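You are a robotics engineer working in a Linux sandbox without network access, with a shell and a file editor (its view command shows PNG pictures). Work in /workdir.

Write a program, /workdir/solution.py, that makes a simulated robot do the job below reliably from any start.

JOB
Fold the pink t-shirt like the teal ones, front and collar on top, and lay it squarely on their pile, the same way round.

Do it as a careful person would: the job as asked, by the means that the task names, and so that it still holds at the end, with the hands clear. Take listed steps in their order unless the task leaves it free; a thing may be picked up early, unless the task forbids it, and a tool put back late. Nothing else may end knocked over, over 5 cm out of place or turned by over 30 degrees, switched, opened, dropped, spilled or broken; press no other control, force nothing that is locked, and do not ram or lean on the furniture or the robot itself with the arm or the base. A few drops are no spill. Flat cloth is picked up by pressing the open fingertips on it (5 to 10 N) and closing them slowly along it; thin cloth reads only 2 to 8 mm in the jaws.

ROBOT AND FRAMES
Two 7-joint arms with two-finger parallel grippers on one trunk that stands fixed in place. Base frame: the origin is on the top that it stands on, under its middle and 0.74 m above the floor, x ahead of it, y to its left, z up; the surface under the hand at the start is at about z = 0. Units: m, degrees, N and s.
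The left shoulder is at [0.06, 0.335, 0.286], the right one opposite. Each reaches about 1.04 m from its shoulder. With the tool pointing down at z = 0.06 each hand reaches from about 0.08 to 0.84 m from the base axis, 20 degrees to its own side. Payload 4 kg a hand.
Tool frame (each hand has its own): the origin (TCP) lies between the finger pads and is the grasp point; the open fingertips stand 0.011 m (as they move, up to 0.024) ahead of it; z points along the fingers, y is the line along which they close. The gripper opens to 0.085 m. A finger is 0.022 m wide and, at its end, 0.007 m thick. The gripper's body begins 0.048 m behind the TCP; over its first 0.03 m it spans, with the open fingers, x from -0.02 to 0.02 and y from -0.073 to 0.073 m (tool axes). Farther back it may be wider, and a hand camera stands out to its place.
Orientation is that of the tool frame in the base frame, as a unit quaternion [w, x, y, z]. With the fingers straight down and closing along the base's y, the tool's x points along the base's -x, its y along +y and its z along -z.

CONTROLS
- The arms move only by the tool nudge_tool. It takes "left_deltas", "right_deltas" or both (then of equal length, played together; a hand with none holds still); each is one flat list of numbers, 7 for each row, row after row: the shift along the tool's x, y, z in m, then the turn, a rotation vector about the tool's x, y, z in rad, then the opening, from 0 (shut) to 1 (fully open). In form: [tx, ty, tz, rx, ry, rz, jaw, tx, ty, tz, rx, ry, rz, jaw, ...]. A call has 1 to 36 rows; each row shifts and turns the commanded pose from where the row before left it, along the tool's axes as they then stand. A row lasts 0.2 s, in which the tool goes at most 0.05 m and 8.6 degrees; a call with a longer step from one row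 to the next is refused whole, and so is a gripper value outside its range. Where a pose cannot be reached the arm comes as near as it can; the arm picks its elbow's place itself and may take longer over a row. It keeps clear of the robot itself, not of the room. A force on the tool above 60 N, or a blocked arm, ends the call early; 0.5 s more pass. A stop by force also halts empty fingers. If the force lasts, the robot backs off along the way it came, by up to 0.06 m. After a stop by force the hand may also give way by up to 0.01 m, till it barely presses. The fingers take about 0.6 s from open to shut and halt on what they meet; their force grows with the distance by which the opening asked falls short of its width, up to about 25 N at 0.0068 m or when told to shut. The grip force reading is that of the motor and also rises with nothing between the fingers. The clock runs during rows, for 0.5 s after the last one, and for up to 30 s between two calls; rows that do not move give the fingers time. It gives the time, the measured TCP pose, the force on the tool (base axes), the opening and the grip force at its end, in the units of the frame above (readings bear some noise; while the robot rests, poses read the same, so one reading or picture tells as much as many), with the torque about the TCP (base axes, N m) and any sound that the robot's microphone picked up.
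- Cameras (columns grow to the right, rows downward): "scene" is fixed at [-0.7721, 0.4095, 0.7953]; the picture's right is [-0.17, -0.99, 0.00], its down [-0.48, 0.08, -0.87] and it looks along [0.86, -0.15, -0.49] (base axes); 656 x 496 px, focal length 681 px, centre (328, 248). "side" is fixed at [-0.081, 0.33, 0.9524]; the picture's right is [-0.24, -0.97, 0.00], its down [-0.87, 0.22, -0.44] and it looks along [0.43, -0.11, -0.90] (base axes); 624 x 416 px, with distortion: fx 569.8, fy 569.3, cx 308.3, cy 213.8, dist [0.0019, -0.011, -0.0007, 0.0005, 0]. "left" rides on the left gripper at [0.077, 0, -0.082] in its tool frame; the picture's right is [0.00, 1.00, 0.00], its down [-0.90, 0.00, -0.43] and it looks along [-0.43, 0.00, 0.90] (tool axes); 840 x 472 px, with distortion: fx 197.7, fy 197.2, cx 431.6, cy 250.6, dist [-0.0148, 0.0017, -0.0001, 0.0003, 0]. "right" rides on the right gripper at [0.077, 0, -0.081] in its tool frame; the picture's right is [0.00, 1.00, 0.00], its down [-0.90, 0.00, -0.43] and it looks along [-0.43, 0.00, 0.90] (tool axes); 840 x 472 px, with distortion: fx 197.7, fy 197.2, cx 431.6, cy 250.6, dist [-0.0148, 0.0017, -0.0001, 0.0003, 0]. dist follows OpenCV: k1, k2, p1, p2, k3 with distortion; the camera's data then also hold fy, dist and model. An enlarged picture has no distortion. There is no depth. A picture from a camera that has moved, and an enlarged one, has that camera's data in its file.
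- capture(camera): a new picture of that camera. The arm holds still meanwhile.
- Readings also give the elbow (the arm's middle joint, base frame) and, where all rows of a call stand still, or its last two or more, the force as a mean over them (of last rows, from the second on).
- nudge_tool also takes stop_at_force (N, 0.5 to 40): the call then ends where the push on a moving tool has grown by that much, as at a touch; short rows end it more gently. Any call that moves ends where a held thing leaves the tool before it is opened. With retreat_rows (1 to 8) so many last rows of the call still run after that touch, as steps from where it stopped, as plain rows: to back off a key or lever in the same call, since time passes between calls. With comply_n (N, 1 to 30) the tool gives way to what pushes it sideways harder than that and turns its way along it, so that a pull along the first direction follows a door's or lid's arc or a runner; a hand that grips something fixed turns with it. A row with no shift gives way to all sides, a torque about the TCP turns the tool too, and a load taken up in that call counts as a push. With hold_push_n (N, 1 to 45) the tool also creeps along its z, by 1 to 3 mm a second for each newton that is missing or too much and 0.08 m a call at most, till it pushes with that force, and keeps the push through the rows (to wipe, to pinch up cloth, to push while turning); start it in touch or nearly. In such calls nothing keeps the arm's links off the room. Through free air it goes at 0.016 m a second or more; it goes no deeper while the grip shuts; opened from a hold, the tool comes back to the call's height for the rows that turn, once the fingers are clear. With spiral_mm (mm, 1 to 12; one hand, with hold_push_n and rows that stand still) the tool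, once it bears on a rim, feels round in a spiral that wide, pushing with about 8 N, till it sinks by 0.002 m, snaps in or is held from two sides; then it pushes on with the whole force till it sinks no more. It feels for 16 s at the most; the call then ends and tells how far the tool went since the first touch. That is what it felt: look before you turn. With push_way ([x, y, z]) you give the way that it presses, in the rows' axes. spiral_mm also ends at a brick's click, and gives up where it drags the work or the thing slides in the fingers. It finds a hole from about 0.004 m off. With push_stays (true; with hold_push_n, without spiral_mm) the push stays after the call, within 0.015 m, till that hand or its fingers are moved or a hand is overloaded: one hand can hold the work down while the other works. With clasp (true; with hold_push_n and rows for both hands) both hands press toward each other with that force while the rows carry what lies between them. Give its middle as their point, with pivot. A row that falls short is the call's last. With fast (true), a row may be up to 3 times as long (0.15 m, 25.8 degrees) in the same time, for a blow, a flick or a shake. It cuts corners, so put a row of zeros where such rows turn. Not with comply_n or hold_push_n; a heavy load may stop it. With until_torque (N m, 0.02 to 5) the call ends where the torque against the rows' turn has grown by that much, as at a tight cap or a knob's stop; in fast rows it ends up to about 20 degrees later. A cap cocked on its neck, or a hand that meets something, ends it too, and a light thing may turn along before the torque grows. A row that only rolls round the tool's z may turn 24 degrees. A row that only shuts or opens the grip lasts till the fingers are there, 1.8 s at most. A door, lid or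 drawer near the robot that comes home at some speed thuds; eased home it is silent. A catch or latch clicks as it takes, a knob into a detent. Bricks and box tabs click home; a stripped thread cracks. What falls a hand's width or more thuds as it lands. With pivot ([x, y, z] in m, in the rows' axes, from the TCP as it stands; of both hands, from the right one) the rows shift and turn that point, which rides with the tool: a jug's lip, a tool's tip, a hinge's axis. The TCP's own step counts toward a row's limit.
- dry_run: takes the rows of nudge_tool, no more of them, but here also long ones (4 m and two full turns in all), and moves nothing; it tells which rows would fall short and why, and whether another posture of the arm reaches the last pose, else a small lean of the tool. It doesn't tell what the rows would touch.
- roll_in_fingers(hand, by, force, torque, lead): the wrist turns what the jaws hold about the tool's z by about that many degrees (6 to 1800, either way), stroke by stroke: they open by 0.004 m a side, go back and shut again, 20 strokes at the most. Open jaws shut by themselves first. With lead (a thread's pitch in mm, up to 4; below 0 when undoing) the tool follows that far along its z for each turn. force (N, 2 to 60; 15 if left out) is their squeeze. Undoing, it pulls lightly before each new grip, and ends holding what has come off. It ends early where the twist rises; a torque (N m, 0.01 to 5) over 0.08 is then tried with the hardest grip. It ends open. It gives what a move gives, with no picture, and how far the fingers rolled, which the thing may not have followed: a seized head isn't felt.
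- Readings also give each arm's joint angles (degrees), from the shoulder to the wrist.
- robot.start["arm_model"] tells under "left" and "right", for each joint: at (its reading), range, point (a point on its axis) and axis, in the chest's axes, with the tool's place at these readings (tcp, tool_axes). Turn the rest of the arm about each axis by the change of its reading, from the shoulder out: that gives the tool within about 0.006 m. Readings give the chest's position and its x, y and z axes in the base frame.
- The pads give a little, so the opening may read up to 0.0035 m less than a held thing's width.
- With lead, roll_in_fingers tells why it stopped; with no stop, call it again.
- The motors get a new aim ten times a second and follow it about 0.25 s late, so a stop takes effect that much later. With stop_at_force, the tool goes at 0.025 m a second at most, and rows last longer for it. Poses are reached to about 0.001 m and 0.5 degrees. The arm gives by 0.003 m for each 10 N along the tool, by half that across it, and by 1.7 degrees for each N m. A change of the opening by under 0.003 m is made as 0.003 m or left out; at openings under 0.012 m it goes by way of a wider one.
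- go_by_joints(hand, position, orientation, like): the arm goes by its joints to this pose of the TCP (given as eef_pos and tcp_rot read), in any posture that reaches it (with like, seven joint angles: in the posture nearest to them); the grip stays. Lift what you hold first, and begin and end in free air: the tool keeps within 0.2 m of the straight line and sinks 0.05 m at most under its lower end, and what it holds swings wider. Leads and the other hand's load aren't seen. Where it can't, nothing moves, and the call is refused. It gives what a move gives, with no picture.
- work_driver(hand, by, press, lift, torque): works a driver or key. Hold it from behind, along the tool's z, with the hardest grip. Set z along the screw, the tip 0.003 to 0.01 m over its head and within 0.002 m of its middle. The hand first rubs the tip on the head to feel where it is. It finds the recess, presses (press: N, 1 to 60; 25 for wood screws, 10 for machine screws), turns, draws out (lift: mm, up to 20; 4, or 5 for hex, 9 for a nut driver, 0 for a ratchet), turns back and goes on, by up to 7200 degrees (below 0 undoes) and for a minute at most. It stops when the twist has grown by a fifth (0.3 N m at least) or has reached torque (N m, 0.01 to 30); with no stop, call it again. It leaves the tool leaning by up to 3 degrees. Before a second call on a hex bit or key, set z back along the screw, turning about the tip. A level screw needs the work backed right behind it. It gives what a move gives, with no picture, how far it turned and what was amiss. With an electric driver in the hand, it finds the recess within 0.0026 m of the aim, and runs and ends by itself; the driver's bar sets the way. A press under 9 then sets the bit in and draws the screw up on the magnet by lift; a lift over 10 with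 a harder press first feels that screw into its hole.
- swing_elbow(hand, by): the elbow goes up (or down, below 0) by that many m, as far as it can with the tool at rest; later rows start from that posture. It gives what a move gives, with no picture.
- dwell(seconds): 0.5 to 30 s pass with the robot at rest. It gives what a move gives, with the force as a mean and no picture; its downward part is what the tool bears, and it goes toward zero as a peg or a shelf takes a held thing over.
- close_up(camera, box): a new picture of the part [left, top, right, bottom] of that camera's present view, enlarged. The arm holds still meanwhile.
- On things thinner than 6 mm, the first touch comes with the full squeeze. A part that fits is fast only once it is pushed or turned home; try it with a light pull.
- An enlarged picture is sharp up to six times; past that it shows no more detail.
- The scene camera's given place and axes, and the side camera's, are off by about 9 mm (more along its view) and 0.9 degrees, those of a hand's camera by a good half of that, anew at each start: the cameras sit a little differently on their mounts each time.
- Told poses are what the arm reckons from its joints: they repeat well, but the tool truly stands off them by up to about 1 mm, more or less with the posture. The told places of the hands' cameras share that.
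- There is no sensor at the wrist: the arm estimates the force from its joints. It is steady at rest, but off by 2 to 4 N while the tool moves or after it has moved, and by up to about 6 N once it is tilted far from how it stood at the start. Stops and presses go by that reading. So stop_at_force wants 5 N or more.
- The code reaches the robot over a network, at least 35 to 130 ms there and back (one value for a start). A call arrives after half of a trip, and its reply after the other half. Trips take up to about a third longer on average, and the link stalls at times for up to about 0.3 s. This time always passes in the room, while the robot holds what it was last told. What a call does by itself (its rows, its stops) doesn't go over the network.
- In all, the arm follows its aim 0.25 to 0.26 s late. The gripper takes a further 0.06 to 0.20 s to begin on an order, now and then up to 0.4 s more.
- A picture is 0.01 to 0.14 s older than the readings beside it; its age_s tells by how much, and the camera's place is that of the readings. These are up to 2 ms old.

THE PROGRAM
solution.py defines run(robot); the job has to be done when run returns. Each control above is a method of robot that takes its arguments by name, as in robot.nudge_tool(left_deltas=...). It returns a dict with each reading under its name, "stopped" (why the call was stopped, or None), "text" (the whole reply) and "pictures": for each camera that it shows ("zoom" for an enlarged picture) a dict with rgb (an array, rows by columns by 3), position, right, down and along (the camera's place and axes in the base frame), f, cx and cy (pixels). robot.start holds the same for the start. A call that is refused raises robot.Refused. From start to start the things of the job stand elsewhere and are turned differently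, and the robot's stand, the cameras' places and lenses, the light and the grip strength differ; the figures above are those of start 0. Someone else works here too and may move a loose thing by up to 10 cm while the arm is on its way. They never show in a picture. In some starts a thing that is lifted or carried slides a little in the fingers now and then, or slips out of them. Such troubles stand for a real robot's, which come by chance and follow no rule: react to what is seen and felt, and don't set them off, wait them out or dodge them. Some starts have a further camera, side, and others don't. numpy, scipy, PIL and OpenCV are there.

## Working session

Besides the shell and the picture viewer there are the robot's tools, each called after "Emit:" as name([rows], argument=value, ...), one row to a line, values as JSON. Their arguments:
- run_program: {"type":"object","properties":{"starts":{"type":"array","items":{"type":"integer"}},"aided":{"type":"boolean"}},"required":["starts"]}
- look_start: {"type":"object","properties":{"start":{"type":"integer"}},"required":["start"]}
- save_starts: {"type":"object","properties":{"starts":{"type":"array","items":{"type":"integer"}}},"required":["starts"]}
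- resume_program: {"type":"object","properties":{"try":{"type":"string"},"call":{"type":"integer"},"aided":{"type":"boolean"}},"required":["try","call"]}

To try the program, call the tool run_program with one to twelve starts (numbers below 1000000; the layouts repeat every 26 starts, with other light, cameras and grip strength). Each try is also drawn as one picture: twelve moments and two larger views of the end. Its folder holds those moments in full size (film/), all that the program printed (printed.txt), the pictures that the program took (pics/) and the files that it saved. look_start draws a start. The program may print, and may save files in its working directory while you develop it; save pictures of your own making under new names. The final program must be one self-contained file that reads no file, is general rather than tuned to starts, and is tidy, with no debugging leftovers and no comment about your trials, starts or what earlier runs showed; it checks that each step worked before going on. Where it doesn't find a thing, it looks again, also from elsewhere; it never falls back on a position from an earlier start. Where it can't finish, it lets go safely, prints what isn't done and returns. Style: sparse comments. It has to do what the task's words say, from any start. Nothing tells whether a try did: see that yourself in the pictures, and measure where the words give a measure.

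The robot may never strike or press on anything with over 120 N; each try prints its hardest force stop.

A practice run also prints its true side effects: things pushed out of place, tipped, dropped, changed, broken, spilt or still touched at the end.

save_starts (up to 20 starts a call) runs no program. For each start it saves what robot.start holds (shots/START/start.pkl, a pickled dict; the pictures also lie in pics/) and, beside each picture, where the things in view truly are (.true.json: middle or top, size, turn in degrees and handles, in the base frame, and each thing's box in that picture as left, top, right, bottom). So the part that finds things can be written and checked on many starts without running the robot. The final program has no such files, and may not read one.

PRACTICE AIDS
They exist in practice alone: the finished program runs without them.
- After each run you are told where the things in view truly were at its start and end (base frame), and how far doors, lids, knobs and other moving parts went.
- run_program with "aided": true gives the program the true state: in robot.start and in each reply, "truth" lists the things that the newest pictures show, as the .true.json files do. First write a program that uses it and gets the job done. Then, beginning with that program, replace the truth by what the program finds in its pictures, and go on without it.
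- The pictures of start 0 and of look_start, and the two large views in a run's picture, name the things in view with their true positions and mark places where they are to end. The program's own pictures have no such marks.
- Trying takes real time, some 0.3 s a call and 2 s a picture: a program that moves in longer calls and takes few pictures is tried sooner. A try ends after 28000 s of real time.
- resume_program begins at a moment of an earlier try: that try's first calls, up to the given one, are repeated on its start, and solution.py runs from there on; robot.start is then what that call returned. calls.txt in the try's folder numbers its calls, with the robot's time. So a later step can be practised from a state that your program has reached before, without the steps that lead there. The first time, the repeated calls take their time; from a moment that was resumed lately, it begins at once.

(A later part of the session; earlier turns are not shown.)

```bash
cd /workdir; cat src/b_moves.py src/c_sight.py
```

```text
# ---------------------------------------------------------------- handling cloth

def by_hand(steps):
    return {h: [s[h] for s in steps] for h in HANDS}


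def part(poses, first, last=None):
    return {h: p[first:last] for h, p in poses.items()}


def bar(centre, angle, span, z, slack=30, **how):
    """Both hands on a level line; the angle runs from the right hand to the left."""
    return {h: Way(at(centre + s * along(angle) * span / 2, z), angle + np.pi / 2, slack, **how) for h, s in zip(HANDS, (1, -1))}


def natural(angle):
    return wrap(angle - np.pi / 2) + np.pi / 2


def lift_steps(grips, centre, angle, span, height, floor=0.0, rise=0.12, slack=45, first=0):
    """From a pinch at the grips (left, right) up to hanging at centre."""
    c0, a0, s0 = np.mean(grips, 0), natural(heading(grips[0] - grips[1])), dist(*grips)
    steps = [bar(c0, a0, s0, floor, first, level=True), bar(c0, a0, s0, rise, min(slack, 30))]
    count = max(2, int(np.ceil(abs(angle - a0) / 0.8)))
    for t in np.arange(1, count + 1) / count:
        steps.append(bar(c0 + (centre - c0) * t ** 1.3, a0 + (angle - a0) * t, s0 + (span - s0) * t, rise + (height - rise) * t ** 0.5, slack))
    return steps


class Hands(Robot):
    def __init__(self, robot):
        super().__init__(robot)
        self.mount = {}
        for h in HANDS:
            (p, r), cam = self.pose(h), robot.start['pictures'][h]
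            self.mount[h] = r.T @ (cam['position'] - p), r.T @ np.array([cam['right'], cam['down'], cam['along']]).T

    def vantage(self, points):
        """Arm angles from which both hand cameras see the points."""
        centre, found = points.mean(0), {}
        for h, side in zip(HANDS, (1, -1)):
            dx, dy, z, yaw, tilt = (g.ravel() for g in np.meshgrid([-0.06, 0.02, 0.1], [0.04, 0.13, 0.22, 0.32], [0.26, 0.34, 0.42, 0.48],
                                                                   np.radians(np.arange(0, 360, 20)), [-0.4, -0.2, 0, 0.2, 0.4]))
            p, r = np.c_[centre[0] + dx, centre[1] + side * dy, z], facing(yaw, tilt)
            q = self.arm[h].solve(p, r)
            cost, balls = self.planner.hindrance(h, q)
            eye = p + r @ self.mount[h][0]
            ray = (points - eye[:, None]) @ (r @ self.mount[h][1])
            x, y = (ray[..., k] / np.maximum(ray[..., 2], 0.01) for k in (0, 1))
            cost = cost + 40 * (over(np.abs(x), 1.6) + over(-y, 1.15) + over(y, 0.1)).mean(1)
            cost = cost + 2.0 * (dist(eye[:, :2], centre[:2]) / eye[:, 2]) ** 2 + 1.5 * z + 0.05 * ((q - self.posture(h)) ** 2).sum(1)
            keep = np.concatenate([np.flatnonzero(dy == d)[np.argsort(cost[dy == d])[:12]] for d in np.unique(dy)])
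            found[h] = q[keep], cost[keep], balls[keep]
        (qa, ca, ba), (qb, cb, bb) = found['left'], found['right']
        total = ca[:, None] + cb + crowding(gap(ba[:, None], RADII, bb[None], RADII) - 0.04)
        i, j = np.unravel_index(total.argmin(), total.shape)
        return {'left': qa[i], 'right': qb[j]}

    def hover(self, poses, width):
        goal = {h: self.arm[h].solve(poses[h][0]['p'] + 0.08 * UP, poses[h][0]['r']) for h in HANDS}
        return self.travel(goal, dict.fromkeys(HANDS, width / JAW))

    def pinch(self, poses, width, thick, inward):
        """Presses the open fingertips on the cloth and shuts them; a hand that misses tries again farther in."""
        for attempt in range(3):
            goals = {h: [dict(poses[h][0], p=poses[h][0]['p'] + at(attempt * inward[h], thick + 0.003), speed=0.03)]
                     for h in HANDS if not self.holds(h)}
            if attempt:
                self.note('again', list(goals))
                self.shift(dict.fromkeys(goals, 0.03 * UP), 0.01, dict.fromkeys(goals, width / JAW))
            if self.follow(goals):
                return False
            rows = {}
            for h in goals:
                p, r = self.pose(h)
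                rows[h] = [(p + 0.0004 * (k % 2) * r[:, 0], r, share * width / JAW) for k, share in enumerate((1, 1, 1, 0.5, 0, 0, 0))]
            self.play(rows, hold_push_n=7)
            if all(self.holds(h) for h in HANDS):
                return True
        return False

    def carry(self, poses):
        """Follows the poses for as long as a hand holds the cloth."""
        rows = self.rows(poses)
        while True:
            before = sum(self.holds(h) for h in HANDS)
            if not self.play(rows):
                return True
            if not 0 < sum(self.holds(h) for h in HANDS) < before:
                return False
            here = np.argmin(sum(dist([row[0] for row in rows[h]], self.pose(h)[0]) for h in rows))
            rows = part(rows, min(here + 1, len(rows['left']) - 1))

    def stretch(self, most):
        """Draws the hands apart until the cloth is taut, to `most` at the widest."""
        line = self.tip('left') - self.tip('right')
        out = unit(line * [1, 1, 0])
        room = (most - np.linalg.norm(line)) / 2
        if room > 0.002 and all(self.holds(h) for h in HANDS):
            if self.shift({'left': out * room, 'right': -out * room}, speed=0.004, stop_at_force=6) and all(self.holds(h) for h in HANDS):
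                self.note('taut')
                self.shift({'left': -out * 0.006, 'right': out * 0.006})
        return dist(self.tip('left'), self.tip('right'))

    def let_go(self, slide=np.zeros(3), width=0.04):
        rows = {}
        for h in HANDS:
            p, r = self.pose(h)
            rows[h] = [(p + slide * t + 0.0004 * (k % 2) * UP, r, width / JAW) for k, t in enumerate((0, 0.1, 0.4, 0.7, 1))]
            rows[h] += [(p + slide + z * UP, r, width / JAW) for z in (0.02, 0.05, 0.09)]
        self.play(rows)

    def note(self, *words):
        pass


# ---------------------------------------------------------------- cameras

def disc(radius):
    return cv2.getStructuringElement(cv2.MORPH_ELLIPSE, (2 * radius + 1,) * 2)


def opened(mask, radius):
    return cv2.morphologyEx(np.uint8(mask), cv2.MORPH_OPEN, disc(radius)) > 0


def closed(mask, radius):
    return cv2.morphologyEx(np.uint8(mask), cv2.MORPH_CLOSE, disc(radius)) > 0


def blur(image, sigma):
    return cv2.GaussianBlur(np.float32(image), (0, 0), sigma)


def largest(mask):
    labels, count = ndimage.label(mask)
    return labels == 1 + np.bincount(labels.ravel())[1:].argmax() if count else mask


class View:
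    """A hand camera's picture as brightness and two colour ratios, each against the table top's."""

    def __init__(self, picture, hand, balls=()):
        self.hand, self.rgb = hand, np.asarray(picture['rgb'])
        self.told = np.array(picture['position']), np.array([picture[k] for k in ('right', 'down', 'along')]).T
        self.eye, self.axes = self.told
        self.k = np.array([[picture['f'], 0, picture['cx']], [0, picture.get('fy', picture['f']), picture['cy']], [0, 0, 1]])
        self.lens = np.array(picture.get('dist', np.zeros(5)), float)
        self.clear = np.ones(self.rgb.shape[:2], np.uint8)
        self.clear[max(0, int(self.k[1, 2] + 0.15 * self.k[1, 1])):] = 0
        for *centre, radius in balls:
            sight = np.subtract(centre, self.eye)
            if sight @ self.axes[:, 2] > 0.06:
                rim = along(np.arange(12) * np.pi / 6) @ np.linalg.svd(sight[None])[2][1:] * radius + centre
                cv2.fillConvexPoly(self.clear, np.int32(np.clip(self.pixels(rim), -2000, 3000)).T.copy(), 0)
        r, g, b = np.moveaxis(np.log(blur(self.rgb, 0.6) + 4), -1, 0)
        grey = (np.abs(r - g) < 0.22) & (np.abs(b - g) < 0.28) & (self.clear > 0) & (self.rgb.max(-1) < 250)
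        self.tone = np.dstack([(r + g + b) / 3, r - g, b - g])
        if grey.sum() > 500:
            self.tone -= np.median(self.tone[grey & (g >= np.percentile(g[grey], 65))], 0)

    def correct(self, error):
        self.eye, self.axes = self.told[0] + self.told[1] @ error[:3], self.told[1] @ turned(error[3:])

    def rays(self, pixels):
        flat = cv2.undistortPoints(np.asarray(pixels, float).reshape(-1, 1, 2), self.k, self.lens)[:, 0]
        return unit(np.c_[flat, np.ones(len(flat))])

    def pixels(self, points):
        ray = (points - self.eye) @ self.axes
        x, y = (ray[..., k] / np.maximum(ray[..., 2], 1e-3) for k in (0, 1))
        k1, k2, p1, p2, _ = self.lens
        rr = x * x + y * y
        gain = np.where(rr < 7, 1 + k1 * rr + k2 * rr * rr, 9)
        x, y = x * gain + 2 * p1 * x * y + p2 * (rr + 2 * x * x), y * gain + p1 * (rr + 2 * y * y) + 2 * p2 * x * y
        return np.float32(self.k[0, 0] * x + self.k[0, 2]), np.float32(self.k[1, 1] * y + self.k[1, 2])

    def above(self, xy, z):
        """Brightness, redness and blueness at these places on a level plane, and which of them are in sight."""
        u, v = self.pixels(np.dstack([xy, np.zeros(xy.shape[:2]) + z]))
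        tone = cv2.remap(self.tone, u, v, cv2.INTER_LINEAR, borderMode=cv2.BORDER_REPLICATE)
        return (*np.moveaxis(tone, -1, 0), cv2.remap(self.clear, u, v, cv2.INTER_NEAREST) > 0)


class Grid:
    """A square map; columns run along x, rows along y."""

    def __init__(self, centre, reach, step):
        self.step, self.corner = step, np.asarray(centre, float)[:2] - reach
        ticks = np.arange(int(2 * reach / step) + 1) * step
        self.xy = self.corner + np.dstack(np.meshgrid(ticks, ticks))

    def read(self, image, xy):
        cell = (np.asarray(xy) - self.corner) / self.step
        return ndimage.map_coordinates(np.float32(image), [cell[..., 1].ravel(), cell[..., 0].ravel()], order=1,
                                       mode='nearest').reshape(cell.shape[:-1])

    def pick(self, image, xy):
        cell = np.clip((xy - self.corner) / self.step + 0.5, 0, len(image) - 1).astype(int)
        return image[cell[..., 1], cell[..., 0]]

    def depth(self, mask):
        """How far each cell lies inside the mask; below 0 outside."""
        inside, outside = (cv2.distanceTransform(np.uint8(m), cv2.DIST_L2, 5) for m in (mask, ~mask))
        return np.clip(np.where(mask, inside - 0.5, 0.5 - outside) * self.step, -2, 2)

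    def draw(self, polygon):
        return cv2.fillPoly(np.zeros(self.xy.shape[:2], np.uint8), [np.int32((polygon - self.corner) / self.step * 16)], 1, shift=4) > 0


def is_pink(light, red, blue):
    return (red > 0.25) & (blue > 0.14 * red) & (blue < 0.6 * red + 0.05) & (light > -2.2)


def is_teal(light, red, blue):
    return (red < -0.3) & (np.abs(blue) < 0.25)


def is_print(light, red, blue):
    return (red > 0.3) & (blue > -0.4 * red) & (blue < 0.05 * red) & (light > -2)


def is_top(light, red, blue):
    return (np.abs(red) < 0.08) & (np.abs(blue) < 0.08) & (light > -1.1)


def shared_features(views):
    """For each two of the views, the rays to the spots that both show."""
    sift, found, pairs = cv2.SIFT_create(2000, contrastThreshold=0.008), [], []
    for view in views:
        grey = np.uint8(np.sqrt(cv2.cvtColor(view.rgb, cv2.COLOR_RGB2GRAY) / 255) * 255)
        keys, marks = sift.detectAndCompute(grey, view.clear)
        if len(keys) > 10:
            found.append((view, view.rays([k.pt for k in keys]), marks))
    for (a, ra, ma), (b, rb, mb) in itertools.combinations(found, 2):
        if dist(a.told[0], b.told[0]) > 0.05:
            matches = cv2.BFMatcher().knnMatch(ma, mb, k=2)
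            i, j = np.array([(m.queryIdx, m.trainIdx) for m, n in matches if m.distance < 0.8 * n.distance], int).reshape(-1, 2).T
            pairs.append((a, b, ra[i], rb[j]))
    return pairs


def mount_errors(pairs):
    """How each camera sits off its told place: rays to one spot have to meet."""
    def misses(x):
        out = []
        for a, b, ra, rb in pairs:
            for view in (a, b):
                view.correct(x.reshape(2, 6)[HANDS.index(view.hand)])
            base, ra, rb = unit(b.eye - a.eye), ra @ a.axes.T, rb @ b.axes.T
            na, nb = np.cross(base, ra), np.cross(base, rb)
            out.append((na * rb).sum(1) / np.sqrt((na * na).sum(1) + (nb * nb).sum(1) + 1e-9))
        return out

    x, spread = np.zeros(12), np.tile([0.003] * 3 + [0.005] * 3, 2)
    for limit, noise in ((0.035, 0.008), (0.012, 0.004), (0.005, 0.003)):
        pairs = [(a, b, ra[abs(m) < limit], rb[abs(m) < limit]) for (a, b, ra, rb), m in zip(pairs, misses(x))]
        x = optimize.least_squares(lambda x: np.concatenate([np.arcsinh(m / noise) for m in misses(x)] + [x / spread]), x, x_scale=spread).x
    return dict(zip(HANDS, x.reshape(2, 6)))


# ---------------------------------------------------------------- the table and the pile

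def place(points, pose):
    """From a garment's own axes (across, toward its collar) to the table."""
    pose, points = np.asarray(pose), np.asarray(points)
    ahead = along(pose[..., None, 2])
    flat = points.reshape(-1, 2)
    return (pose[..., None, :2] - flat[:, :1] * perp(ahead) + flat[:, 1:] * ahead).reshape(pose.shape[:-1] + points.shape)


def local(points, pose):
    ahead, offset = along(pose[2]), np.asarray(points)[..., :2] - pose[:2]
    return np.stack([offset @ -perp(ahead), offset @ ahead], -1)


def votes(views, grid, z, test):
    """In what share of the views each cell passes the test, and in how many it is seen."""
    yes = seen = 0
    for view in views:
        *tone, clear = view.above(grid.xy, z)
        yes, seen = yes + (test(*tone) & clear), seen + clear
    return yes / np.maximum(seen, 1), seen


def find_table(views):
    """The four edges of the top as (outward normal, offset), and those of them that have a wall behind."""
    grid = Grid((0.2, 0), 1.0, 0.004)

    def bare(light, red, blue):
        crack = light < cv2.morphologyEx(light, cv2.MORPH_CLOSE, disc(3)) - 0.22
        cloth = cv2.dilate(np.uint8(is_pink(light, red, blue) | is_teal(light, red, blue)), disc(4)) > 0
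        return is_top(light, red, blue) & ~crack | cloth

    share, seen = votes(views, grid, 0, bare)
    on, off = share > 0.6, (share <= 0.6) & (seen > 0)
    solid = opened(on, 4)
    rim = grid.xy[off & (cv2.dilate(np.uint8(solid), disc(1)) > 0)]
    seed = np.array([0.15, 0])

    def support(angle):
        normal = along(angle)
        points = rim[grid.read(solid, rim - 0.02 * normal) > 0.5]
        counts = np.histogram(points @ normal - seed @ normal, np.arange(0.1, 1.1, grid.step))[0]
        return np.convolve(counts, [1, 1, 1], 'same') * grid.step

    angle = max(np.radians(np.arange(0, 90, 0.5)), key=lambda a: sum(support(a + k * np.pi / 2).max() for k in range(4)))
    floor = votes(views, grid, 0, lambda light, red, blue: blue < -0.3)[0] > 0.5
    edges = []
    for k in range(4):
        normal, lengths = along(angle + k * np.pi / 2), support(angle + k * np.pi / 2)
        first = np.argmax(lengths >= min(0.2, lengths.max()))
        edges.append((normal, seed @ normal + 0.1 + grid.step * (first + lengths[first:first + 4].argmax())))
    beyond = [grid.xy @ normal - offset for normal, offset in edges]
    walls = []
    for k, edge in enumerate(edges):
        band = (beyond[k] > 0.04) & (beyond[k] < 0.3) & (beyond[k - 1] < 0) & (beyond[(k + 1) % 4] < 0) & (seen > 0)
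        if band.sum() < 200 or floor[band].mean() < 0.1 and on[band].mean() < 0.5:
            walls.append(edge)
    return edges, walls


def mirrored(half):
    half = np.array(half, float)
    return np.vstack([half, half[-2:0:-1] * [-1, 1]])


def outline(polygon, spacing):
    """Evenly spaced points round a polygon that runs anticlockwise, their outward normals and their sides' numbers."""
    points, normals, sides = [], [], []
    for k, (a, b) in enumerate(zip(polygon, np.roll(polygon, -1, 0))):
        count = max(1, round(dist(a, b) / spacing))
        points += [a + (b - a) * (i + 0.5) / count for i in range(count)]
        normals += [-perp(unit(b - a))] * count
        sides += [min(k, len(polygon) - 1 - k)] * count
    return np.array(points), np.array(normals), np.array(sides)


# Patterns, from the middle of the bottom edge round the right side to the neck.
FOLDED = mirrored([[0, -0.11], [0.082, -0.106], [0.09, -0.01], [0.09, 0.086], [0.062, 0.096], [0.05, 0.107], [0.025, 0.097], [0, 0.095]])
SHIRT = mirrored([[0, -0.212], [0.158, -0.212], [0.158, 0.032], [0.195, 0.021], [0.24, 0.095], [0.125, 0.172], [0.06, 0.198],
                  [0.047, 0.212], [0.025, 0.202], [0, 0.2]])
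HEM, SEAM, UNDERARM, CUFF, SLEEVE, SHOULDER, COLLAR = range(7)
PRINT = np.array([-0.003, -0.017])  # the middle of the print's dark part
FOLD = 0.09  # from the shirt's middle to each side fold
PILE_TOP = 0.042


def find_pile(views, edges):
    """The pose of the top teal shirt, by how much its outline misses the pattern, and how much worse another way round fits."""
    grid = Grid((0.25, 0), 0.8, 0.002)
    (top, seen), (foot, _) = (votes(views, grid, z, is_teal) for z in (PILE_TOP - 0.006, 0.012))
    mask = largest(opened((top > 0.9) & (foot > 0.9) & (margin(edges, grid.xy) > -0.03), 2))
    if mask.sum() * grid.step ** 2 < 0.015:
        return None, 1.0, 0.0
    depth, points = grid.depth(ndimage.binary_fill_holes(mask)), outline(FOLDED, 0.006)[0]
    known = grid.depth(seen > 0) > 0.008
    centre, _, turn = cv2.minAreaRect(np.float32(grid.xy[mask]))

    def misses(pose):
        spots = place(points, pose)
        return np.where(grid.read(known, spots) > 0.5, grid.read(depth, spots), 0.002)

    fits = [optimize.least_squares(misses, [*centre, np.radians(turn + 90 * k)], loss='soft_l1', f_scale=0.004, x_scale=[1, 1, 10])
            for k in range(4)]
    best, second = sorted(fits, key=lambda fit: fit.cost)[:2]
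    return best.x, np.sqrt(np.mean(best.fun ** 2)), second.cost / best.cost


def margin(edges, xy):
    return np.min([offset - xy @ normal for normal, offset in edges], 0)


# ---------------------------------------------------------------- the shirt

def shirt_mask(views, grid, z):
    """The cells that every view shows as shirt, and those of them that show its print."""
    hits, marks, seen = 0, 0, 0
    for view in views:
        light, red, blue, clear = view.above(grid.xy, z)
        pink, brown = opened(is_pink(light, red, blue), 1), opened(is_print(light, red, blue), 2)
        cream = opened((blue < -0.06) & (red < 0.16) & (light > -0.8), 2) & (grid.depth(brown) > -0.06)
        hits = hits + (ndimage.binary_fill_holes(closed(pink | brown | cream, 1)) & clear)
        marks, seen = marks + (brown & clear), seen + clear
    return (hits == seen) & (seen > 0), (marks == seen) & (seen > 0), seen


class Cloth:
    """The shirt from above: its outline and the stitching along it."""

    def __init__(self, views, centre, edges, floor=0.0, reach=0.36):
        self.views, self.floor, self.grid = views, floor, Grid(centre, reach, 0.002)
        grid = self.grid
        mask, marks, seen = shirt_mask(views, grid, floor + 0.004)
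        self.mask = largest(opened(mask & (margin(edges, grid.xy) > -0.06), 1))
        self.area = self.mask.sum() * grid.step ** 2
        self.found = self.area > 0.004
        if not self.found:
            return
        self.cells = grid.xy[self.mask]
        self.centre = self.cells.mean(0)
        self.print = grid.xy[marks & self.mask]
        self.footing = np.minimum(grid.depth(self.mask), margin(edges, grid.xy) - 0.004)
        contour = max(cv2.findContours(np.uint8(self.mask), cv2.RETR_EXTERNAL, cv2.CHAIN_APPROX_NONE)[0], key=len)[::-1, 0]
        path = ndimage.gaussian_filter1d(grid.corner + contour * grid.step, 1.5, axis=0, mode='wrap')
        length = np.r_[0, np.cumsum(dist(path[1:], path[:-1]))]
        self.rim = np.stack([np.interp(np.arange(0, length[-1], 0.004), length, path[:, k]) for k in (0, 1)], -1)
        self.normals = -perp(unit(np.roll(self.rim, -3, 0) - np.roll(self.rim, 3, 0)))
        self.hidden = grid.read(np.pad(seen[1:-1, 1:-1] == 0, 1, constant_values=True), self.rim + 0.006 * self.normals) > 0.2
        self.stitched = self.stitching()

    def stitching(self):
        """How clearly a dark line runs along the rim, a finger's width inside it."""
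        inward, aside = np.arange(0.003, 0.0235, 0.001), np.arange(-0.012, 0.0125, 0.002)
        xy = self.rim[:, None, None] - inward[:, None, None] * self.normals[:, None, None] + aside[:, None] * perp(self.normals)[:, None, None]
        total = count = 0
        for view in self.views:
            light, _, _, clear = view.above(xy.reshape(len(xy), -1, 2), self.floor + 0.004)
            profile = light.reshape(xy.shape[:-1]).mean(-1)
            dip = np.minimum(profile[:, :-8], profile[:, 8:]) - profile[:, 4:-4]
            total, count = total + dip.max(1) * clear.all(1), count + clear.all(1)
        return total / np.maximum(count, 1)

    def grip(self, target, jaws, width, firm=0.0):
        """The place nearest to the target at which both fingertips stand on the cloth; `firm` resists a shift along the jaws."""
        spots = self.cells[np.argsort(dist(self.cells, target))[:1500]]
        pads = place([[a, b * width / 2] for a in (-0.009, 0.009) for b in (-1, 1)], [0, 0, jaws])
        short = over(0.003, self.grid.read(self.footing, spots[:, None] + pads)).max(1)
        return spots[np.argmin(dist(spots, target) + 2.5 * short + firm * np.abs((spots - target) @ along(jaws)))]

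    def tips(self):
        """The corners that stand out of the outline, each with how much it looks like a free end of the shirt."""
        filled = self.grid.read(cv2.filter2D(np.float32(self.mask), -1, disc(20) / disc(20).sum()), self.rim)
        found = []
        for k in np.flatnonzero((filled == ndimage.minimum_filter1d(filled, 15, mode='wrap')) & (filled < 0.44) & ~self.hidden):
            inward = unit(self.cells[dist(self.cells, self.rim[k]) < 0.04].mean(0) - self.rim[k])
            stitched = np.mean(np.roll(self.stitched, 6 - k)[:13] > 0.025)
            found.append((self.rim[k] + 0.016 * inward, 0.3 * (0.44 - filled[k]) + 0.06 * min(stitched, 0.35)))
        return found


class Fit:
    """The shirt's pattern laid over the outline, with some shear and stretch; `seen` marks where the two agree."""
    points, normals, parts = outline(SHIRT, 0.012)
    weights = np.where((parts > SEAM) & (parts < SHOULDER), 0.4, 1.0) * np.where(parts >= COLLAR, 1.5, 1)

    def __init__(self, cloth, pose):
        self.cloth, self.x = cloth, np.r_[pose, 0, 0, 0]
        for reach in (0.025, 0.018, 0.012, 0.01):
            near, seen = self.match(reach)
            target, normal, points = cloth.rim[near[seen]], cloth.normals[near[seen]], self.points[seen]
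            weight = self.weights[seen, None] / 0.012
            prior = np.diag(1 / np.array([0.05, 0.05, 0.3, 0.1, 0.04, 0.03]))
            slopes = np.stack([((self.place(points, self.x + 1e-4 * e) - self.place(points)) * normal).sum(1) / 1e-4 for e in np.eye(6)], 1)
            misses = ((target - self.place(points)) * normal).sum(1, keepdims=True)
            step = np.linalg.lstsq(np.vstack([slopes * weight, prior]), np.r_[(misses * weight)[:, 0], 0, 0, 0, -prior[3:, 3:] @ self.x[3:]], rcond=None)
            self.x = self.x + step[0]
        self.near, self.seen = self.match(0.011)
        self.stitched = self.seen & (cloth.stitched[self.near] > 0.025)
        inside = cloth.grid.draw(self.place(SHIRT))
        self.stray = (cloth.mask & (cloth.grid.depth(inside) < -0.012)).sum() * cloth.grid.step ** 2
        self.cover = (cloth.mask & inside).sum() / max(inside.sum(), 1)
        worth = self.weights * np.where(self.parts == HEM, np.where(self.stitched, 1.6, 0.2), 1) \
            * np.where((self.parts == SEAM) & self.stitched, 0.3, 1)
        self.score = 0.012 * worth[self.seen].sum() - 18 * self.stray
        self.pose = self.x[:3]

    def place(self, points, x=None):
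        x = self.x if x is None else x
        return place(np.asarray(points) @ [[1 + x[4], x[3] / 2], [x[3] / 2, 1 + x[5]]], x[:3])

    def match(self, reach):
        spots = self.place(self.points)
        agree = place(self.normals, [0, 0, self.x[2]]) @ self.cloth.normals.T
        apart = dist(spots[:, None], self.cloth.rim) + (agree < 0.86) + self.cloth.hidden
        return apart.argmin(1), apart.min(1) < reach

    def share(self, flags, part, side=0, near=None, reach=0.05):
        """How much of a part of the pattern, on one side or near a point, is flagged."""
        chosen = (self.parts == part) & (self.points[:, 0] * side >= 0)
        if near is not None:
            chosen &= dist(self.points, near) < reach
        return flags[chosen].mean()

    @classmethod
    def best(cls, cloth):
        rim, normals, stitched = cloth.rim[::2], cloth.normals[::2], cloth.stitched[::2] > 0.025
        worth = cls.weights[:, None] * np.where(cls.parts[:, None] == HEM, np.where(stitched, 1.6, 0.2), 1)
        grid, peaks = Grid(cloth.centre, 0.2, 0.008), []
        bins = [grid.corner[k] + grid.step * (np.arange(len(grid.xy) + 1) - 0.5) for k in (1, 0)]
        for angle in np.radians(np.arange(0, 360, 4)):
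            i, j = np.nonzero(place(cls.normals, [0, 0, angle]) @ normals.T > 0.93)
            centres = rim[j] - place(cls.points, [0, 0, angle])[i]
            tally = blur(np.histogram2d(centres[:, 1], centres[:, 0], bins, weights=worth[i, j])[0], 1)
            peaks.append((tally.max(), np.r_[grid.xy.reshape(-1, 2)[tally.argmax()], angle]))
        peaks.sort(key=lambda peak: -peak[0])
        return max((cls(cloth, pose) for _, pose in peaks[:24]), key=lambda fit: fit.score)


class Half:
    """The shirt folded across its middle: `pose` is the middle of the crease, `lengths` how far it reaches at the two side folds."""

    def __init__(self, cloth, pose):
        self.cloth, self.good = cloth, False
        for reach in (0.05, 0.015, 0.008):
            rim, normals = local(cloth.rim, pose), local(cloth.normals, [0, 0, pose[2]])
            crease = rim[(normals[:, 1] < -0.85) & (np.abs(np.abs(rim[:, 0]) - 0.095) < 0.05) & (np.abs(rim[:, 1]) < reach)]
            if min((crease[:, 0] > 0).sum(), (crease[:, 0] < 0).sum()) < 10:
                return
            slope, offset = np.polyfit(*crease.T, 1)
            pose = np.r_[place([0, offset], pose), pose[2] + slope]
        cells = local(cloth.grid.xy, pose)
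        plain = votes(cloth.views, cloth.grid, 0.008, is_pink)[0] > 0.4
        mark = largest(opened(~plain & (np.abs(cells[..., 0]) < 0.08) & (np.abs(cells[..., 1] - 0.035) < 0.028), 1))
        if not 150 < mark.sum() < 1000:
            return
        self.pose = np.r_[place([cells[mark, 0].mean() - PRINT[0], 0], pose), pose[2]]
        self.mark = np.percentile(cells[mark, 1], 97)
        rim = local(cloth.rim, self.pose)
        ends = {side: rim[(np.abs(rim[:, 0] - side * FOLD) < 0.022) & (rim[:, 1] > 0.1), 1] for side in (1, -1)}
        if min(len(v) for v in ends.values()):
            self.lengths = {side: np.median(v) for side, v in ends.items()}
            self.good = all(0.18 < v < 0.245 for v in self.lengths.values())
```

```bash
cd /workdir; cat src/d_job.py
```

```text
# ---------------------------------------------------------------- the job

MIRROR = np.array([-1, 1])
CORNERS = np.array([[0.144, -0.19], [-0.144, -0.19]])
WAIST = np.array([[0.146, 0], [-0.146, 0]])
LIMIT = 6  # the worst hindrance that a plan may have


def ring(centre, radius):
    return np.c_[np.asarray(centre)[:2] + radius * along(np.arange(8) * np.pi / 4), np.zeros(8)]


def frame(ends, inside):
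    """The pose midway between two points that faces away from `inside`."""
    middle, normal = np.mean(ends, 0), perp(ends[0] - ends[1])
    return np.r_[middle, heading(normal if normal @ (middle - inside) > 0 else -normal)]


def crooked(angle):
    """What it costs to have the line between the hands at this angle."""
    return (over(np.abs(natural(angle) - np.pi / 2), 1.0) / 0.5) ** 2 + 100 * (np.abs(natural(angle) - np.pi / 2) > 2.0)


class Lay:
    """Taking the shirt up at two grips and drawing it out on the table. Places are given across and along the way it is
    drawn, from the middle of the hands at the end: `rest` is its outline then, `later` the grips that may come next,
    and each of `ways` a cost and a list of (along, height, slack of the jaws)."""

    def __init__(self, name, grips, inside, span, rest, ways, later, flips=(False,), width=0.035, thick=0.004, spare=0.01):
        self.name, self.span, self.ways, self.later, self.flips = name, span, ways, later, flips
        self.rest = np.vstack([rest, (rest[::3] + rest.mean(0)) / 2, rest.mean(0)])
        self.start = frame(np.array(grips), inside)
        self.grips = np.array(sorted(grips, key=lambda grip: local(grip, self.start)[0]))
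        self.width, self.thick, self.spare, self.sweep, self.outlook, self.slack = width, thick, spare, 0.0, None, 45
        self.inside, self.loose = inside, 15


def drawn_out(hang, slack=45):
    return [(cost, [(-hang - drag - 0.04, min(hang + 0.04, 0.49), slack), (0.06 - hang - drag, hang - 0.025, slack),
                    (-(hang + drag) / 2, 0.48 * hang, slack), (-0.04, 0.045, 15), (0, 0.012, 15)])
            for cost, drag in ((0, 0.11), (1.5, 0.07), (5, 0.03))]


class Job(Hands):
    def __init__(self, robot):
        super().__init__(robot)
        self.pairs, self.errors = [], dict.fromkeys(HANDS, np.zeros(6))
        self.edges = self.pile = self.spot = self.ended = None
        self.released = np.full((2, 2), np.inf)
        self.room = Grid((0.2, 0), 1.0, 0.005)

    def shoot(self, hand, points=None):
        """A picture from the hand's camera, enlarged round the points if there are any."""
        balls = [self.planner.fixed]
        for h in HANDS:
            own = np.c_[self.arm[h].balls(self.posture(h), np.array(self.state[h + '_elbow'])), RADII * 1.25]
            balls.append(own[:6] if h == hand else own)
        if points is None:
            picture = self.link.capture(camera=hand)['pictures'][hand]
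        else:
            (p, r), lens = self.pose(hand), self.link.start['pictures'][hand]
            rays = (points - p - r @ self.mount[hand][0]) @ (r @ self.mount[hand][1])
            pixels = rays[:, :2] / np.maximum(rays[:, 2:], 0.05) * lens['f'] + [lens['cx'], lens['cy']]
            size = np.array(lens['rgb'].shape[1::-1]) - 1
            box = np.r_[np.clip(pixels.min(0) - 8, 0, size - 60), np.clip(pixels.max(0) + 8, 60, size)]
            picture = self.link.close_up(camera=hand, box=[int(v) for v in box])['pictures']['zoom']
        return View(picture, hand, np.vstack(balls))

    def settle(self, views):
        self.pairs = self.pairs[:6] + self.pairs[6:][-12:] + shared_features(views)
        self.errors = mount_errors(self.pairs)
        for view in views:
            view.correct(self.errors[view.hand])
        return views

    def look(self, centre, radius):
        points = ring(centre, radius)
        self.travel(self.vantage(points), dict.fromkeys(HANDS, 1.0))
        return self.settle([self.shoot(h, points) for h in HANDS])

    def overview(self, turn=0.4):
        for h in sorted(HANDS, key=lambda h: abs(self.tip(h)[1])):
            side = 1 if h == 'left' else -1
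            self.straighten(h, self.arm[h].solve(at((0.33, 0.16 * side), 0.42), facing(-turn * side, -0.2)))
        return self.settle([self.shoot(h) for h in HANDS])

    def survey(self):
        """Finds the table, the pile and the shirt."""
        views = []
        for turn in (0.4, 0.0, 0.8):
            views += self.overview(turn)
            self.edges, self.planner.walls = find_table(views)
            self.pile, self.spot = find_pile(views, self.edges)[0], self.spot_shirt(views)
            if self.pile is not None and self.spot is not None and self.measure_pile():
                return True
        return False

    def spot_shirt(self, views):
        share, _ = votes(views, self.room, 0.015, is_pink)
        mask = largest(opened((share > 0.6) & (margin(self.edges, self.room.xy) > 0), 1))
        return self.room.xy[mask].mean(0) if mask.sum() * self.room.step ** 2 > 0.004 else None

    def measure_pile(self):
        for radius in (0.19, 0.24, 0.3):
            pose, miss, lead = find_pile(self.look(self.pile, radius), self.edges)
            self.note('pile', pose, miss, lead)
            if pose is not None:
                self.pile = pose
                if miss < 0.005 and lead > 1.5:
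                    self.chart()
                    return True
        return False

    def chart(self):
        """Clearances on the table: from what stands tall, from the pile and from the edge."""
        xy = self.room.xy
        self.tall = np.min([dist(xy, ball[:2]) - ball[3] for ball in self.planner.fixed if ball[2] < 0.12], 0)
        if self.planner.walls:
            self.tall = np.minimum(self.tall, margin(self.planner.walls, xy))
        self.free = np.minimum(self.tall, -self.room.depth(self.room.draw(place(FOLDED, self.pile))) - 0.01)
        self.edge = margin(self.edges, xy)

    def see_shirt(self, radius=0.3, floor=0.0):
        cloth = None
        for attempt in range(3):
            cloth = Cloth(self.look(self.spot, radius), self.spot, self.edges, floor)
            if cloth.found and cloth.hidden.mean() < 0.04 + 0.1 * attempt:
                self.spot = cloth.centre
                break
            spot = self.spot_shirt(self.overview(0.4 * attempt) if not cloth.found else [self.shoot(h) for h in HANDS])
            self.spot, radius = self.spot if spot is None else spot, radius + 0.05
        return cloth if cloth.found else None

    def stretched(self, hand, xy, z):
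        """A rough cost of having the hand there."""
        shoulder = self.arm[hand].shoulder
        reach = dist(xy, shoulder[:2])
        return (over(reach, 0.66 - 0.35 * over(z, 0.25)) / 0.05) ** 2 + (over(0.2, reach) / 0.04) ** 2 \
            + (over(-xy[..., 1] * np.sign(shoulder[1]), 0.22) / 0.08) ** 2 + (over(0.1, xy[..., 0]) / 0.04) ** 2

    def places(self, lay):
        """For each way round, the best place for the lay by clearances and reach."""
        grid, found = Grid((0.28, 0), 0.7, 0.02), []
        xy = grid.xy[self.room.pick(np.minimum(self.edge, self.free), grid.xy) > 0.02]

        def short(chart, points, need, scale):
            return (over(need, self.room.pick(chart, place(points, poses)).min(1)) / scale) ** 2

        for angle, flip in itertools.product(np.radians(np.arange(0, 360, 15)), lay.flips):
            poses, mirror = np.c_[xy, np.full(len(xy), angle)], MIRROR if flip else 1
            rest, ends = lay.rest * mirror, np.array([[-lay.span / 2, 0], [lay.span / 2, 0]]) * mirror
            orders = [k for k in (1, -1) if crooked(heading(np.subtract(*place(ends, poses[0])[::k])))
                      + crooked(heading(np.subtract(*lay.grips[::k]))) < 100]
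            if not orders:
                continue
            base = short(self.free, rest, 0.02, 0.01) + short(self.edge, rest, 0.01, 0.02) + short(self.free, ends, 0.05, 0.02)
            base = base + np.min([short(self.free, pair * mirror, 0.07, 0.025) + short(self.edge, pair * mirror, 0.04, 0.015) + np.min(
                [sum(self.stretched(h, place(p, poses), 0) for h, p in zip(HANDS, (pair * mirror)[::k]))
                 + crooked(heading(np.subtract(*place(pair * mirror, poses[0])[::k]))) for k in (1, -1)], 0) for pair in lay.later], 0)
            keep = np.argsort(base)[:150]
            poses, base, best = poses[keep], base[keep], {}
            for extra, way in lay.ways:
                reaches = np.array([w[0] for w in way])
                across = np.linspace(rest[:, 0].min(), rest[:, 0].max(), 9)
                curtain = np.dstack(np.meshgrid(across, np.linspace(reaches.min(), max(reaches.max(), 0), 8))).reshape(-1, 2)
                swept = np.vstack([rest - [0, over(rest[:, 1].min() - reaches[0], 0.03) * t] for t in (0.5, 1)])
                cost = base + extra + short(self.tall, curtain, 0.015, 0.012) + short(self.free, swept, 0.0, 0.015) \
                    + short(self.edge, swept, -0.02, 0.025) + short(self.edge, ends * 0.5 + [0, reaches[0]], -0.02, 0.02)
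                for k in orders:
                    total = cost + sum(self.stretched(h, place(end + [0, w[0]], poses), w[1]) for h, end in zip(HANDS, ends[::k])
                                       for w in (way[0], way[-1])) / 2
                    if k not in best or total.min() < best[k][0]:
                        best[k] = total.min(), poses[total.argmin()], ends[::k], lay.grips[::k], way
            found += best.values()
        return sorted(found, key=lambda option: option[0])

    def plan(self, lay):
        options = []
        for cost, pose, ends, grips, way in self.places(lay)[:16]:
            angle, ahead = natural(heading(np.subtract(*place(ends, pose)))), along(pose[2])
            start = pose[:2] + ahead * way[0][0]
            span = np.clip(dist(*grips), (0.6 if lay.name == 'heap' else 0.75) * lay.span, lay.span)
            steps = lift_steps(grips, start, angle, span, way[0][1], self.floor(grips), slack=lay.slack, first=lay.loose)
            curtains = [np.linspace(s['left'].p[:2], s['right'].p[:2], 5) for s in steps[2:]]
            cost += (over(0.04, self.room.pick(self.tall, np.array(curtains)).min()) / 0.02) ** 2
            cost += lay.outlook(pose) if lay.outlook else 0
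            label = len(steps), pose, cost
            steps += [bar(pose[:2] + ahead * q, angle, lay.span, z, slack, speed=0.03) for q, z, slack in way]
            options.append((cost, steps, label))
        return self.planner.choose(options, 6) if options else None

    def floor(self, grips):
        return PILE_TOP * (np.abs(local(grips, self.pile)) < [0.11, 0.13]).all(1).any()

    def perform(self, lay, plan):
        _, worst, poses, (count, pose, _) = plan
        self.note(lay.name, 'plan', plan[0], plan[3][2], worst, pose, lay.grips, lay.span)
        if worst > LIMIT or not self.hover(poses, lay.width):
            return False
        inward = {h: 0.007 * unit(lay.inside - poses[h][0]['p'][:2]) for h in HANDS}
        if not self.pinch(poses, lay.width, lay.thick, inward):
            self.note('missed')
            self.let_go()
            return False
        self.note('pinched')
        done = self.carry(part(poses, 1, count))
        self.note('up', done)
        if done:
            span = self.stretch(lay.span + lay.spare)
            self.note('stretched', span)
            self.watch(lay.name + 'hang')
            for left, right in zip(poses['left'][count:], poses['right'][count:]):
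                change = unit((left['p'] - right['p']) * [1, 1, 0]) * (span - lay.span) / 2
                left['p'], right['p'] = left['p'] + change, right['p'] - change
        if not self.carry(part(poses, count + done)):
            done = False
            self.note('blocked')
            self.carry(part(poses, -1)) or self.carry({h: poses[h][count - 1:0:-1] for h in HANDS})
        done = done and all(self.holds(h) for h in HANDS)
        self.note('laid', done)
        self.released = np.array([self.tip(h)[:2] for h in HANDS])
        self.let_go(at(along(pose[2]), 0) * lay.sweep, lay.width)
        self.spot, self.ended = place(lay.rest.mean(0), pose), pose
        return done

    def watch(self, tag):
        pass

    def spread(self, name, cloth, targets, marks, later, flips, **how):
        """The lay that holds the shirt at the pattern's two marks, which now lie near the targets."""
        width = how.get('width', 0.035)
        grips = np.array(targets)
        for _ in range(2):
            grips = np.array([cloth.grip(t, heading(grips[0] - grips[1]) + np.pi / 2, width) for t in targets])
        marks = np.array(marks)
        held = frame(marks, np.zeros(2))
        rest, later = local(outline(SHIRT, 0.05)[0], held) + [0, width / 2], local(np.array(later), held) + [0, width / 2]
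        hang = -rest[:, 1].min()
        return Lay(name, grips, cloth.centre, dist(*marks), rest, drawn_out(hang), later, flips, **how)

    def open_up(self, cloth, skip):
        """Lays from two ends of a crumpled shirt, the likeliest first: far apart, with little cloth across the line between them."""
        tips = [(p, worth - 0.06 * (dist(self.released, p).min() < 0.06)) for p, worth in cloth.tips()
                if self.room.pick(self.edge, p) > 0.008 and self.room.pick(self.tall, p) > 0.03]
        pairs = []
        for (a, first), (b, second) in itertools.combinations(tips, 2):
            across = np.mean((cloth.cells - a) @ perp(b - a) > 0)
            if 0.13 < dist(a, b) < 0.5:
                pairs.append((min(dist(a, b), 0.28) + first + second - 0.7 * min(across, 1 - across) ** 2, a, b))
        pairs.sort(key=lambda pair: -pair[0])
        for _, a, b in pairs[skip:][:4]:
            span = max(0.33, dist(a, b))
            rest = outline(np.array([[-0.16, -0.33], [0.16, -0.33], [span / 2 + 0.02, 0.02], [-span / 2 - 0.02, 0.02]]), 0.05)[0]
            lay = Lay('heap', [a, b], cloth.centre, span, rest, drawn_out(0.38), [CORNERS - [0, 0.11]], (False, True), 0.045, 0.01)
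            lay.loose = 30
            yield lay

    def flatten(self, cloth, fit):
        """Lays from the parts of the shirt that lie open."""
        flips, after = (not self.front_up(cloth, fit),), [WAIST]
        corner = {side: min(fit.share(fit.stitched, HEM, side, CORNERS[0] * [side, 1], 0.1),
                            fit.share(fit.seen, SEAM, side, CORNERS[0] * [side, 1], 0.1)) for side in (1, -1)}
        if fit.cover < 0.38 or fit.score < 0.4:
            return
        if min(corner.values()) > 0.45:
            yield self.spread('hem', cloth, fit.place(SHIRT[1] * [[1, 1], [-1, 1]]), CORNERS, after, flips)
        if min(fit.share(fit.seen, SHOULDER, 1), fit.share(fit.seen, SHOULDER, -1), fit.share(fit.seen, COLLAR)) > 0.6:
            yield self.spread('shoulders', cloth, fit.place([[0.13, 0.17], [-0.13, 0.17]]), [[0.125, 0.15], [-0.125, 0.15]], after, flips)
        for side in sorted(corner, key=lambda side: -corner[side]):
            cells = local(cloth.cells, fit.pose) * [side, 1]
            sleeve = (cells[:, 0] > 0.13) & (cells[:, 1] > -0.01)
            if corner[side] > 0.45 and sleeve.sum() > 50:
                targets = [fit.place(SHIRT[1] * [side, 1]), cloth.cells[sleeve][np.argmax(cells[sleeve] @ [1, 0.3])]]
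                if 0.24 < dist(*targets) < 0.35:
                    marks = np.array([[0.14, -0.195], [0.205, 0.085]]) * [side, 1]
                    yield self.spread('side', cloth, targets, marks, after + [CORNERS], flips, spare=0.035)

    @staticmethod
    def front_up(cloth, fit):
        return (dist(cloth.print, fit.place(PRINT)) < 0.07).sum() > 100

    def lies_flat(self, cloth, fit):
        seams = min(fit.share(fit.seen, SEAM, side, [0.158 * side, -0.04], 0.06) for side in (1, -1))
        return (fit.cover > 0.88 and seams > 0.7 and len(cloth.print) > 330 and fit.share(fit.seen, SHOULDER) > 0.6
                and dist(cloth.print.mean(0), fit.place(PRINT)) < 0.022)

    def halve(self, cloth, fit):
        """The lay that takes the flat shirt up across its middle and tucks the hem half under."""
        targets = fit.place(WAIST + [0, local(cloth.print.mean(0), fit.pose)[1] - PRINT[1] + self.P['crease']])
        grips = [cloth.grip(t, heading(targets[0] - targets[1]) + np.pi / 2, 0.035, 3) for t in targets]
        rest = outline(mirrored([[0, 0], [0.2, 0], *SHIRT[4:6], [0.158, 0.212], [0, 0.212]]), 0.05)[0]
        lines = np.array([[[FOLD, 0.012], [FOLD, 0.2]], [[-FOLD, 0.012], [-FOLD, 0.2]]])
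        lay = Lay('half', grips, fit.place([0, 0.1]), dist(*WAIST), [0, 0.0175] - rest, drawn_out(0.2, 15), [0, 0.0175] - lines, spare=0.008)
        lay.slack, lay.loose, lay.sweep = 30, 0, self.P['sweep']
        lay.outlook = lambda pose: self.planner.choose(
            [(cost, [steps[0], steps[label[0] - 1], steps[-1]], label) for side, line in zip((1, -1), lines)
             for cost, steps, label in self.stackings(place([0, 0.0175] - line, pose), side, 0.212)], 0)[0] / 2
        return lay

    def stackings(self, grips, side, length):
        """Ways to lay the halved shirt, held along one side fold, on the pile: the far flap goes down first, outside
        down; the middle comes back over it and draws the near flap under."""
        P, span = self.P, dist(*grips)
        hang, end = FOLD + 0.24 - P['width'] / 2, FOLD - P['width'] / 2 + P['end']
        way = [(P['land'], hang + 0.03), (P['xr'] + 0.02, P['hr'] + 0.018), (P['xr'], P['hr']), (P['xr'] + 0.05, P['hr'] - 0.012),
               (-0.07, 0.068), (0, 0.02)]
        middle = 0.012 + span / 2 - length / 2
        for k in (1, -1):
            angle = natural(self.pile[2] + np.pi * (k > 0))
            cost = crooked(angle) + crooked(heading(np.subtract(*grips[::k])))
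            spots = [place([side * (end + q), middle], self.pile) for q, _ in way]
            steps = lift_steps(grips[::k], spots[0], angle, span, PILE_TOP + way[0][1], rise=0.24, slack=15)
            label = len(steps), np.r_[spots[-1], self.pile[2] - side * np.pi / 2], cost
            yield cost, steps + [bar(spot, angle, span, PILE_TOP + z, 15, speed=0.025) for spot, (_, z) in zip(spots, way)], label

    def stack(self, half):
        options, width = [], self.P['width']
        for side, length in half.lengths.items():
            grips = place([[side * FOLD, 0.012], [side * FOLD, length - 0.012]], half.pose)
            options += [(cost + 3 * (side != self.P.get('side', side)), steps, label)
                        for cost, steps, label in self.stackings(grips, side, np.mean(list(half.lengths.values())))]
        plan = self.planner.choose(options)
        grips = [plan[2][h][0]['p'][:2] for h in HANDS]
        lay = Lay('pile', grips, place([0, 0.1], half.pose), dist(*grips), np.array([[0, -FOLD]]), None, None, width=width, thick=0.008, spare=0.006)
        lay.span, lay.sweep = dist(*[plan[2][h][-1]['p'] + PAD * plan[2][h][-1]['r'][:, 2] for h in HANDS]), self.P['sweep']
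        lay.inside = np.mean(grips, 0)
        return self.perform(lay, plan)

    def attempt(self, lays):
        """Performs the first of the lays that the arms can reach. None if there is none."""
        for lay in lays:
            plan = self.plan(lay)
            if plan and plan[1] <= LIMIT:
                return self.perform(lay, plan)
            self.note('no plan', lay.name, plan and plan[1])
        return None
```

```bash
cd /workdir; cat x_exp.py
```

```text
import os, time, json

class Exp(Job):
    def __init__(s, robot, P):
        super().__init__(robot); s.t0 = time.time(); s.f = open('log.txt', 'w'); s.P = P; s.tag = 'first'; s.count = 0; s.truth = {}
    def note(s, *a):
        st = s.state
        print(f"[{st['t']:.0f}|{time.time() - s.t0:.0f}]", *[np.round(x, 3).tolist() if isinstance(x, (np.ndarray, float)) else x for x in a],
              '| o', [round(float(st[h + '_opening']) * 1000, 1) for h in HANDS], 'tip', [s.tip(h).round(3).tolist() for h in HANDS],
              'F', [np.round(st[h + '_contact_force']).astype(int).tolist() for h in HANDS], 'q3', [st[h + '_joint angles'][2] for h in HANDS], st.get('stopped'), file=s.f, flush=True)
    def settle(s, views):
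        views = super().settle(views); s.count += 1
        for v in views: v.jpg = cv2.imencode('.jpg', v.rgb[..., ::-1], [cv2.IMWRITE_JPEG_QUALITY, 95])[1]
        import pickle
        pickle.dump(dict(views=[dict(hand=v.hand, jpg=v.jpg, told=v.told, k=v.k, lens=v.lens, clear=np.packbits(v.clear), error=s.errors[v.hand]) for v in views],
                         edges=s.edges, pile=s.pile, spot=s.spot, t=s.state['t']), open(f'k{s.count:02d}_{s.tag}.pkl', 'wb'))
        return views
    def watch(s, tag):
        if 'half' in tag or 'pile' in tag:
            for c in ('scene', 'side', 'left'):
                if c in s.link.start['pictures']: cv2.imwrite(f'w{s.count:02d}_{tag}_{c}.jpg', s.link.capture(camera=c)['pictures'][c]['rgb'][..., ::-1])
    def perform(s, lay, plan):
        s.tag = lay.name; return super().perform(lay, plan)
    def work(s):
        s.tag = 'start'; cloth = s.see_shirt(0.18); skip = 0
        for k in range(9):
            if cloth is None or time.time() - s.t0 > 2300: return
            fit = Fit.best(cloth); s.note('state', fit.score, fit.cover, fit.stray, fit.x, len(cloth.print))
            if s.lies_flat(cloth, fit) and s.attempt([s.halve(cloth, fit)]) is not None:
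                cloth = s.see_shirt(0.25)
                half = Half(cloth, np.r_[place([0, 0.0175], s.ended), s.ended[2] + np.pi])
                s.note('halved', half.good, *[half.__dict__.get(k) for k in ('pose', 'lengths', 'mark')])
                if not half.good: continue
                s.tag = 'pilelook'; s.measure_pile(); s.stack(half)
                s.spot = s.pile[:2]; cloth = s.see_shirt(0.2, PILE_TOP + 0.012)
                c = local(cloth.cells, s.pile); s.note('final', c.min(0), c.max(0)); return
            if s.attempt(s.flatten(cloth, fit)) is None:
                done = s.attempt(s.open_up(cloth, skip)); skip = 0 if done else (skip + 1) % 3
            if os.path.exists('/workdir/tmp/smoke'): s.see_shirt(); return
            cloth = s.see_shirt()

def E(**k): return dict(dict(crease=0.0, sweep=0.012, width=0.035, end=0.0, land=-0.02, xr=-0.19, hr=0.155), **k)
VARIANTS = {
    0: E(), 1: E(crease=-0.007), 2: E(crease=0.007), 3: E(crease=-0.013), 4: E(land=-0.04), 5: E(crease=0.007, land=0.0),
    7: E(crease=-0.007, xr=-0.17), 9: E(crease=0.003, width=0.028), 10: E(crease=0.003, land=-0.04, xr=-0.21), 11: E(crease=0.0, width=0.045),
    12: E(crease=-0.003, land=-0.03), 16: E(crease=0.005, sweep=0.0, hr=0.14),
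}

def run(robot):
    n = int(os.getcwd().split('start')[-1]); s = Exp(robot, VARIANTS.get(n % 26, E()))
    if not s.survey(): print('no survey'); return
    s.work(); print('done', round(time.time() - s.t0))
```

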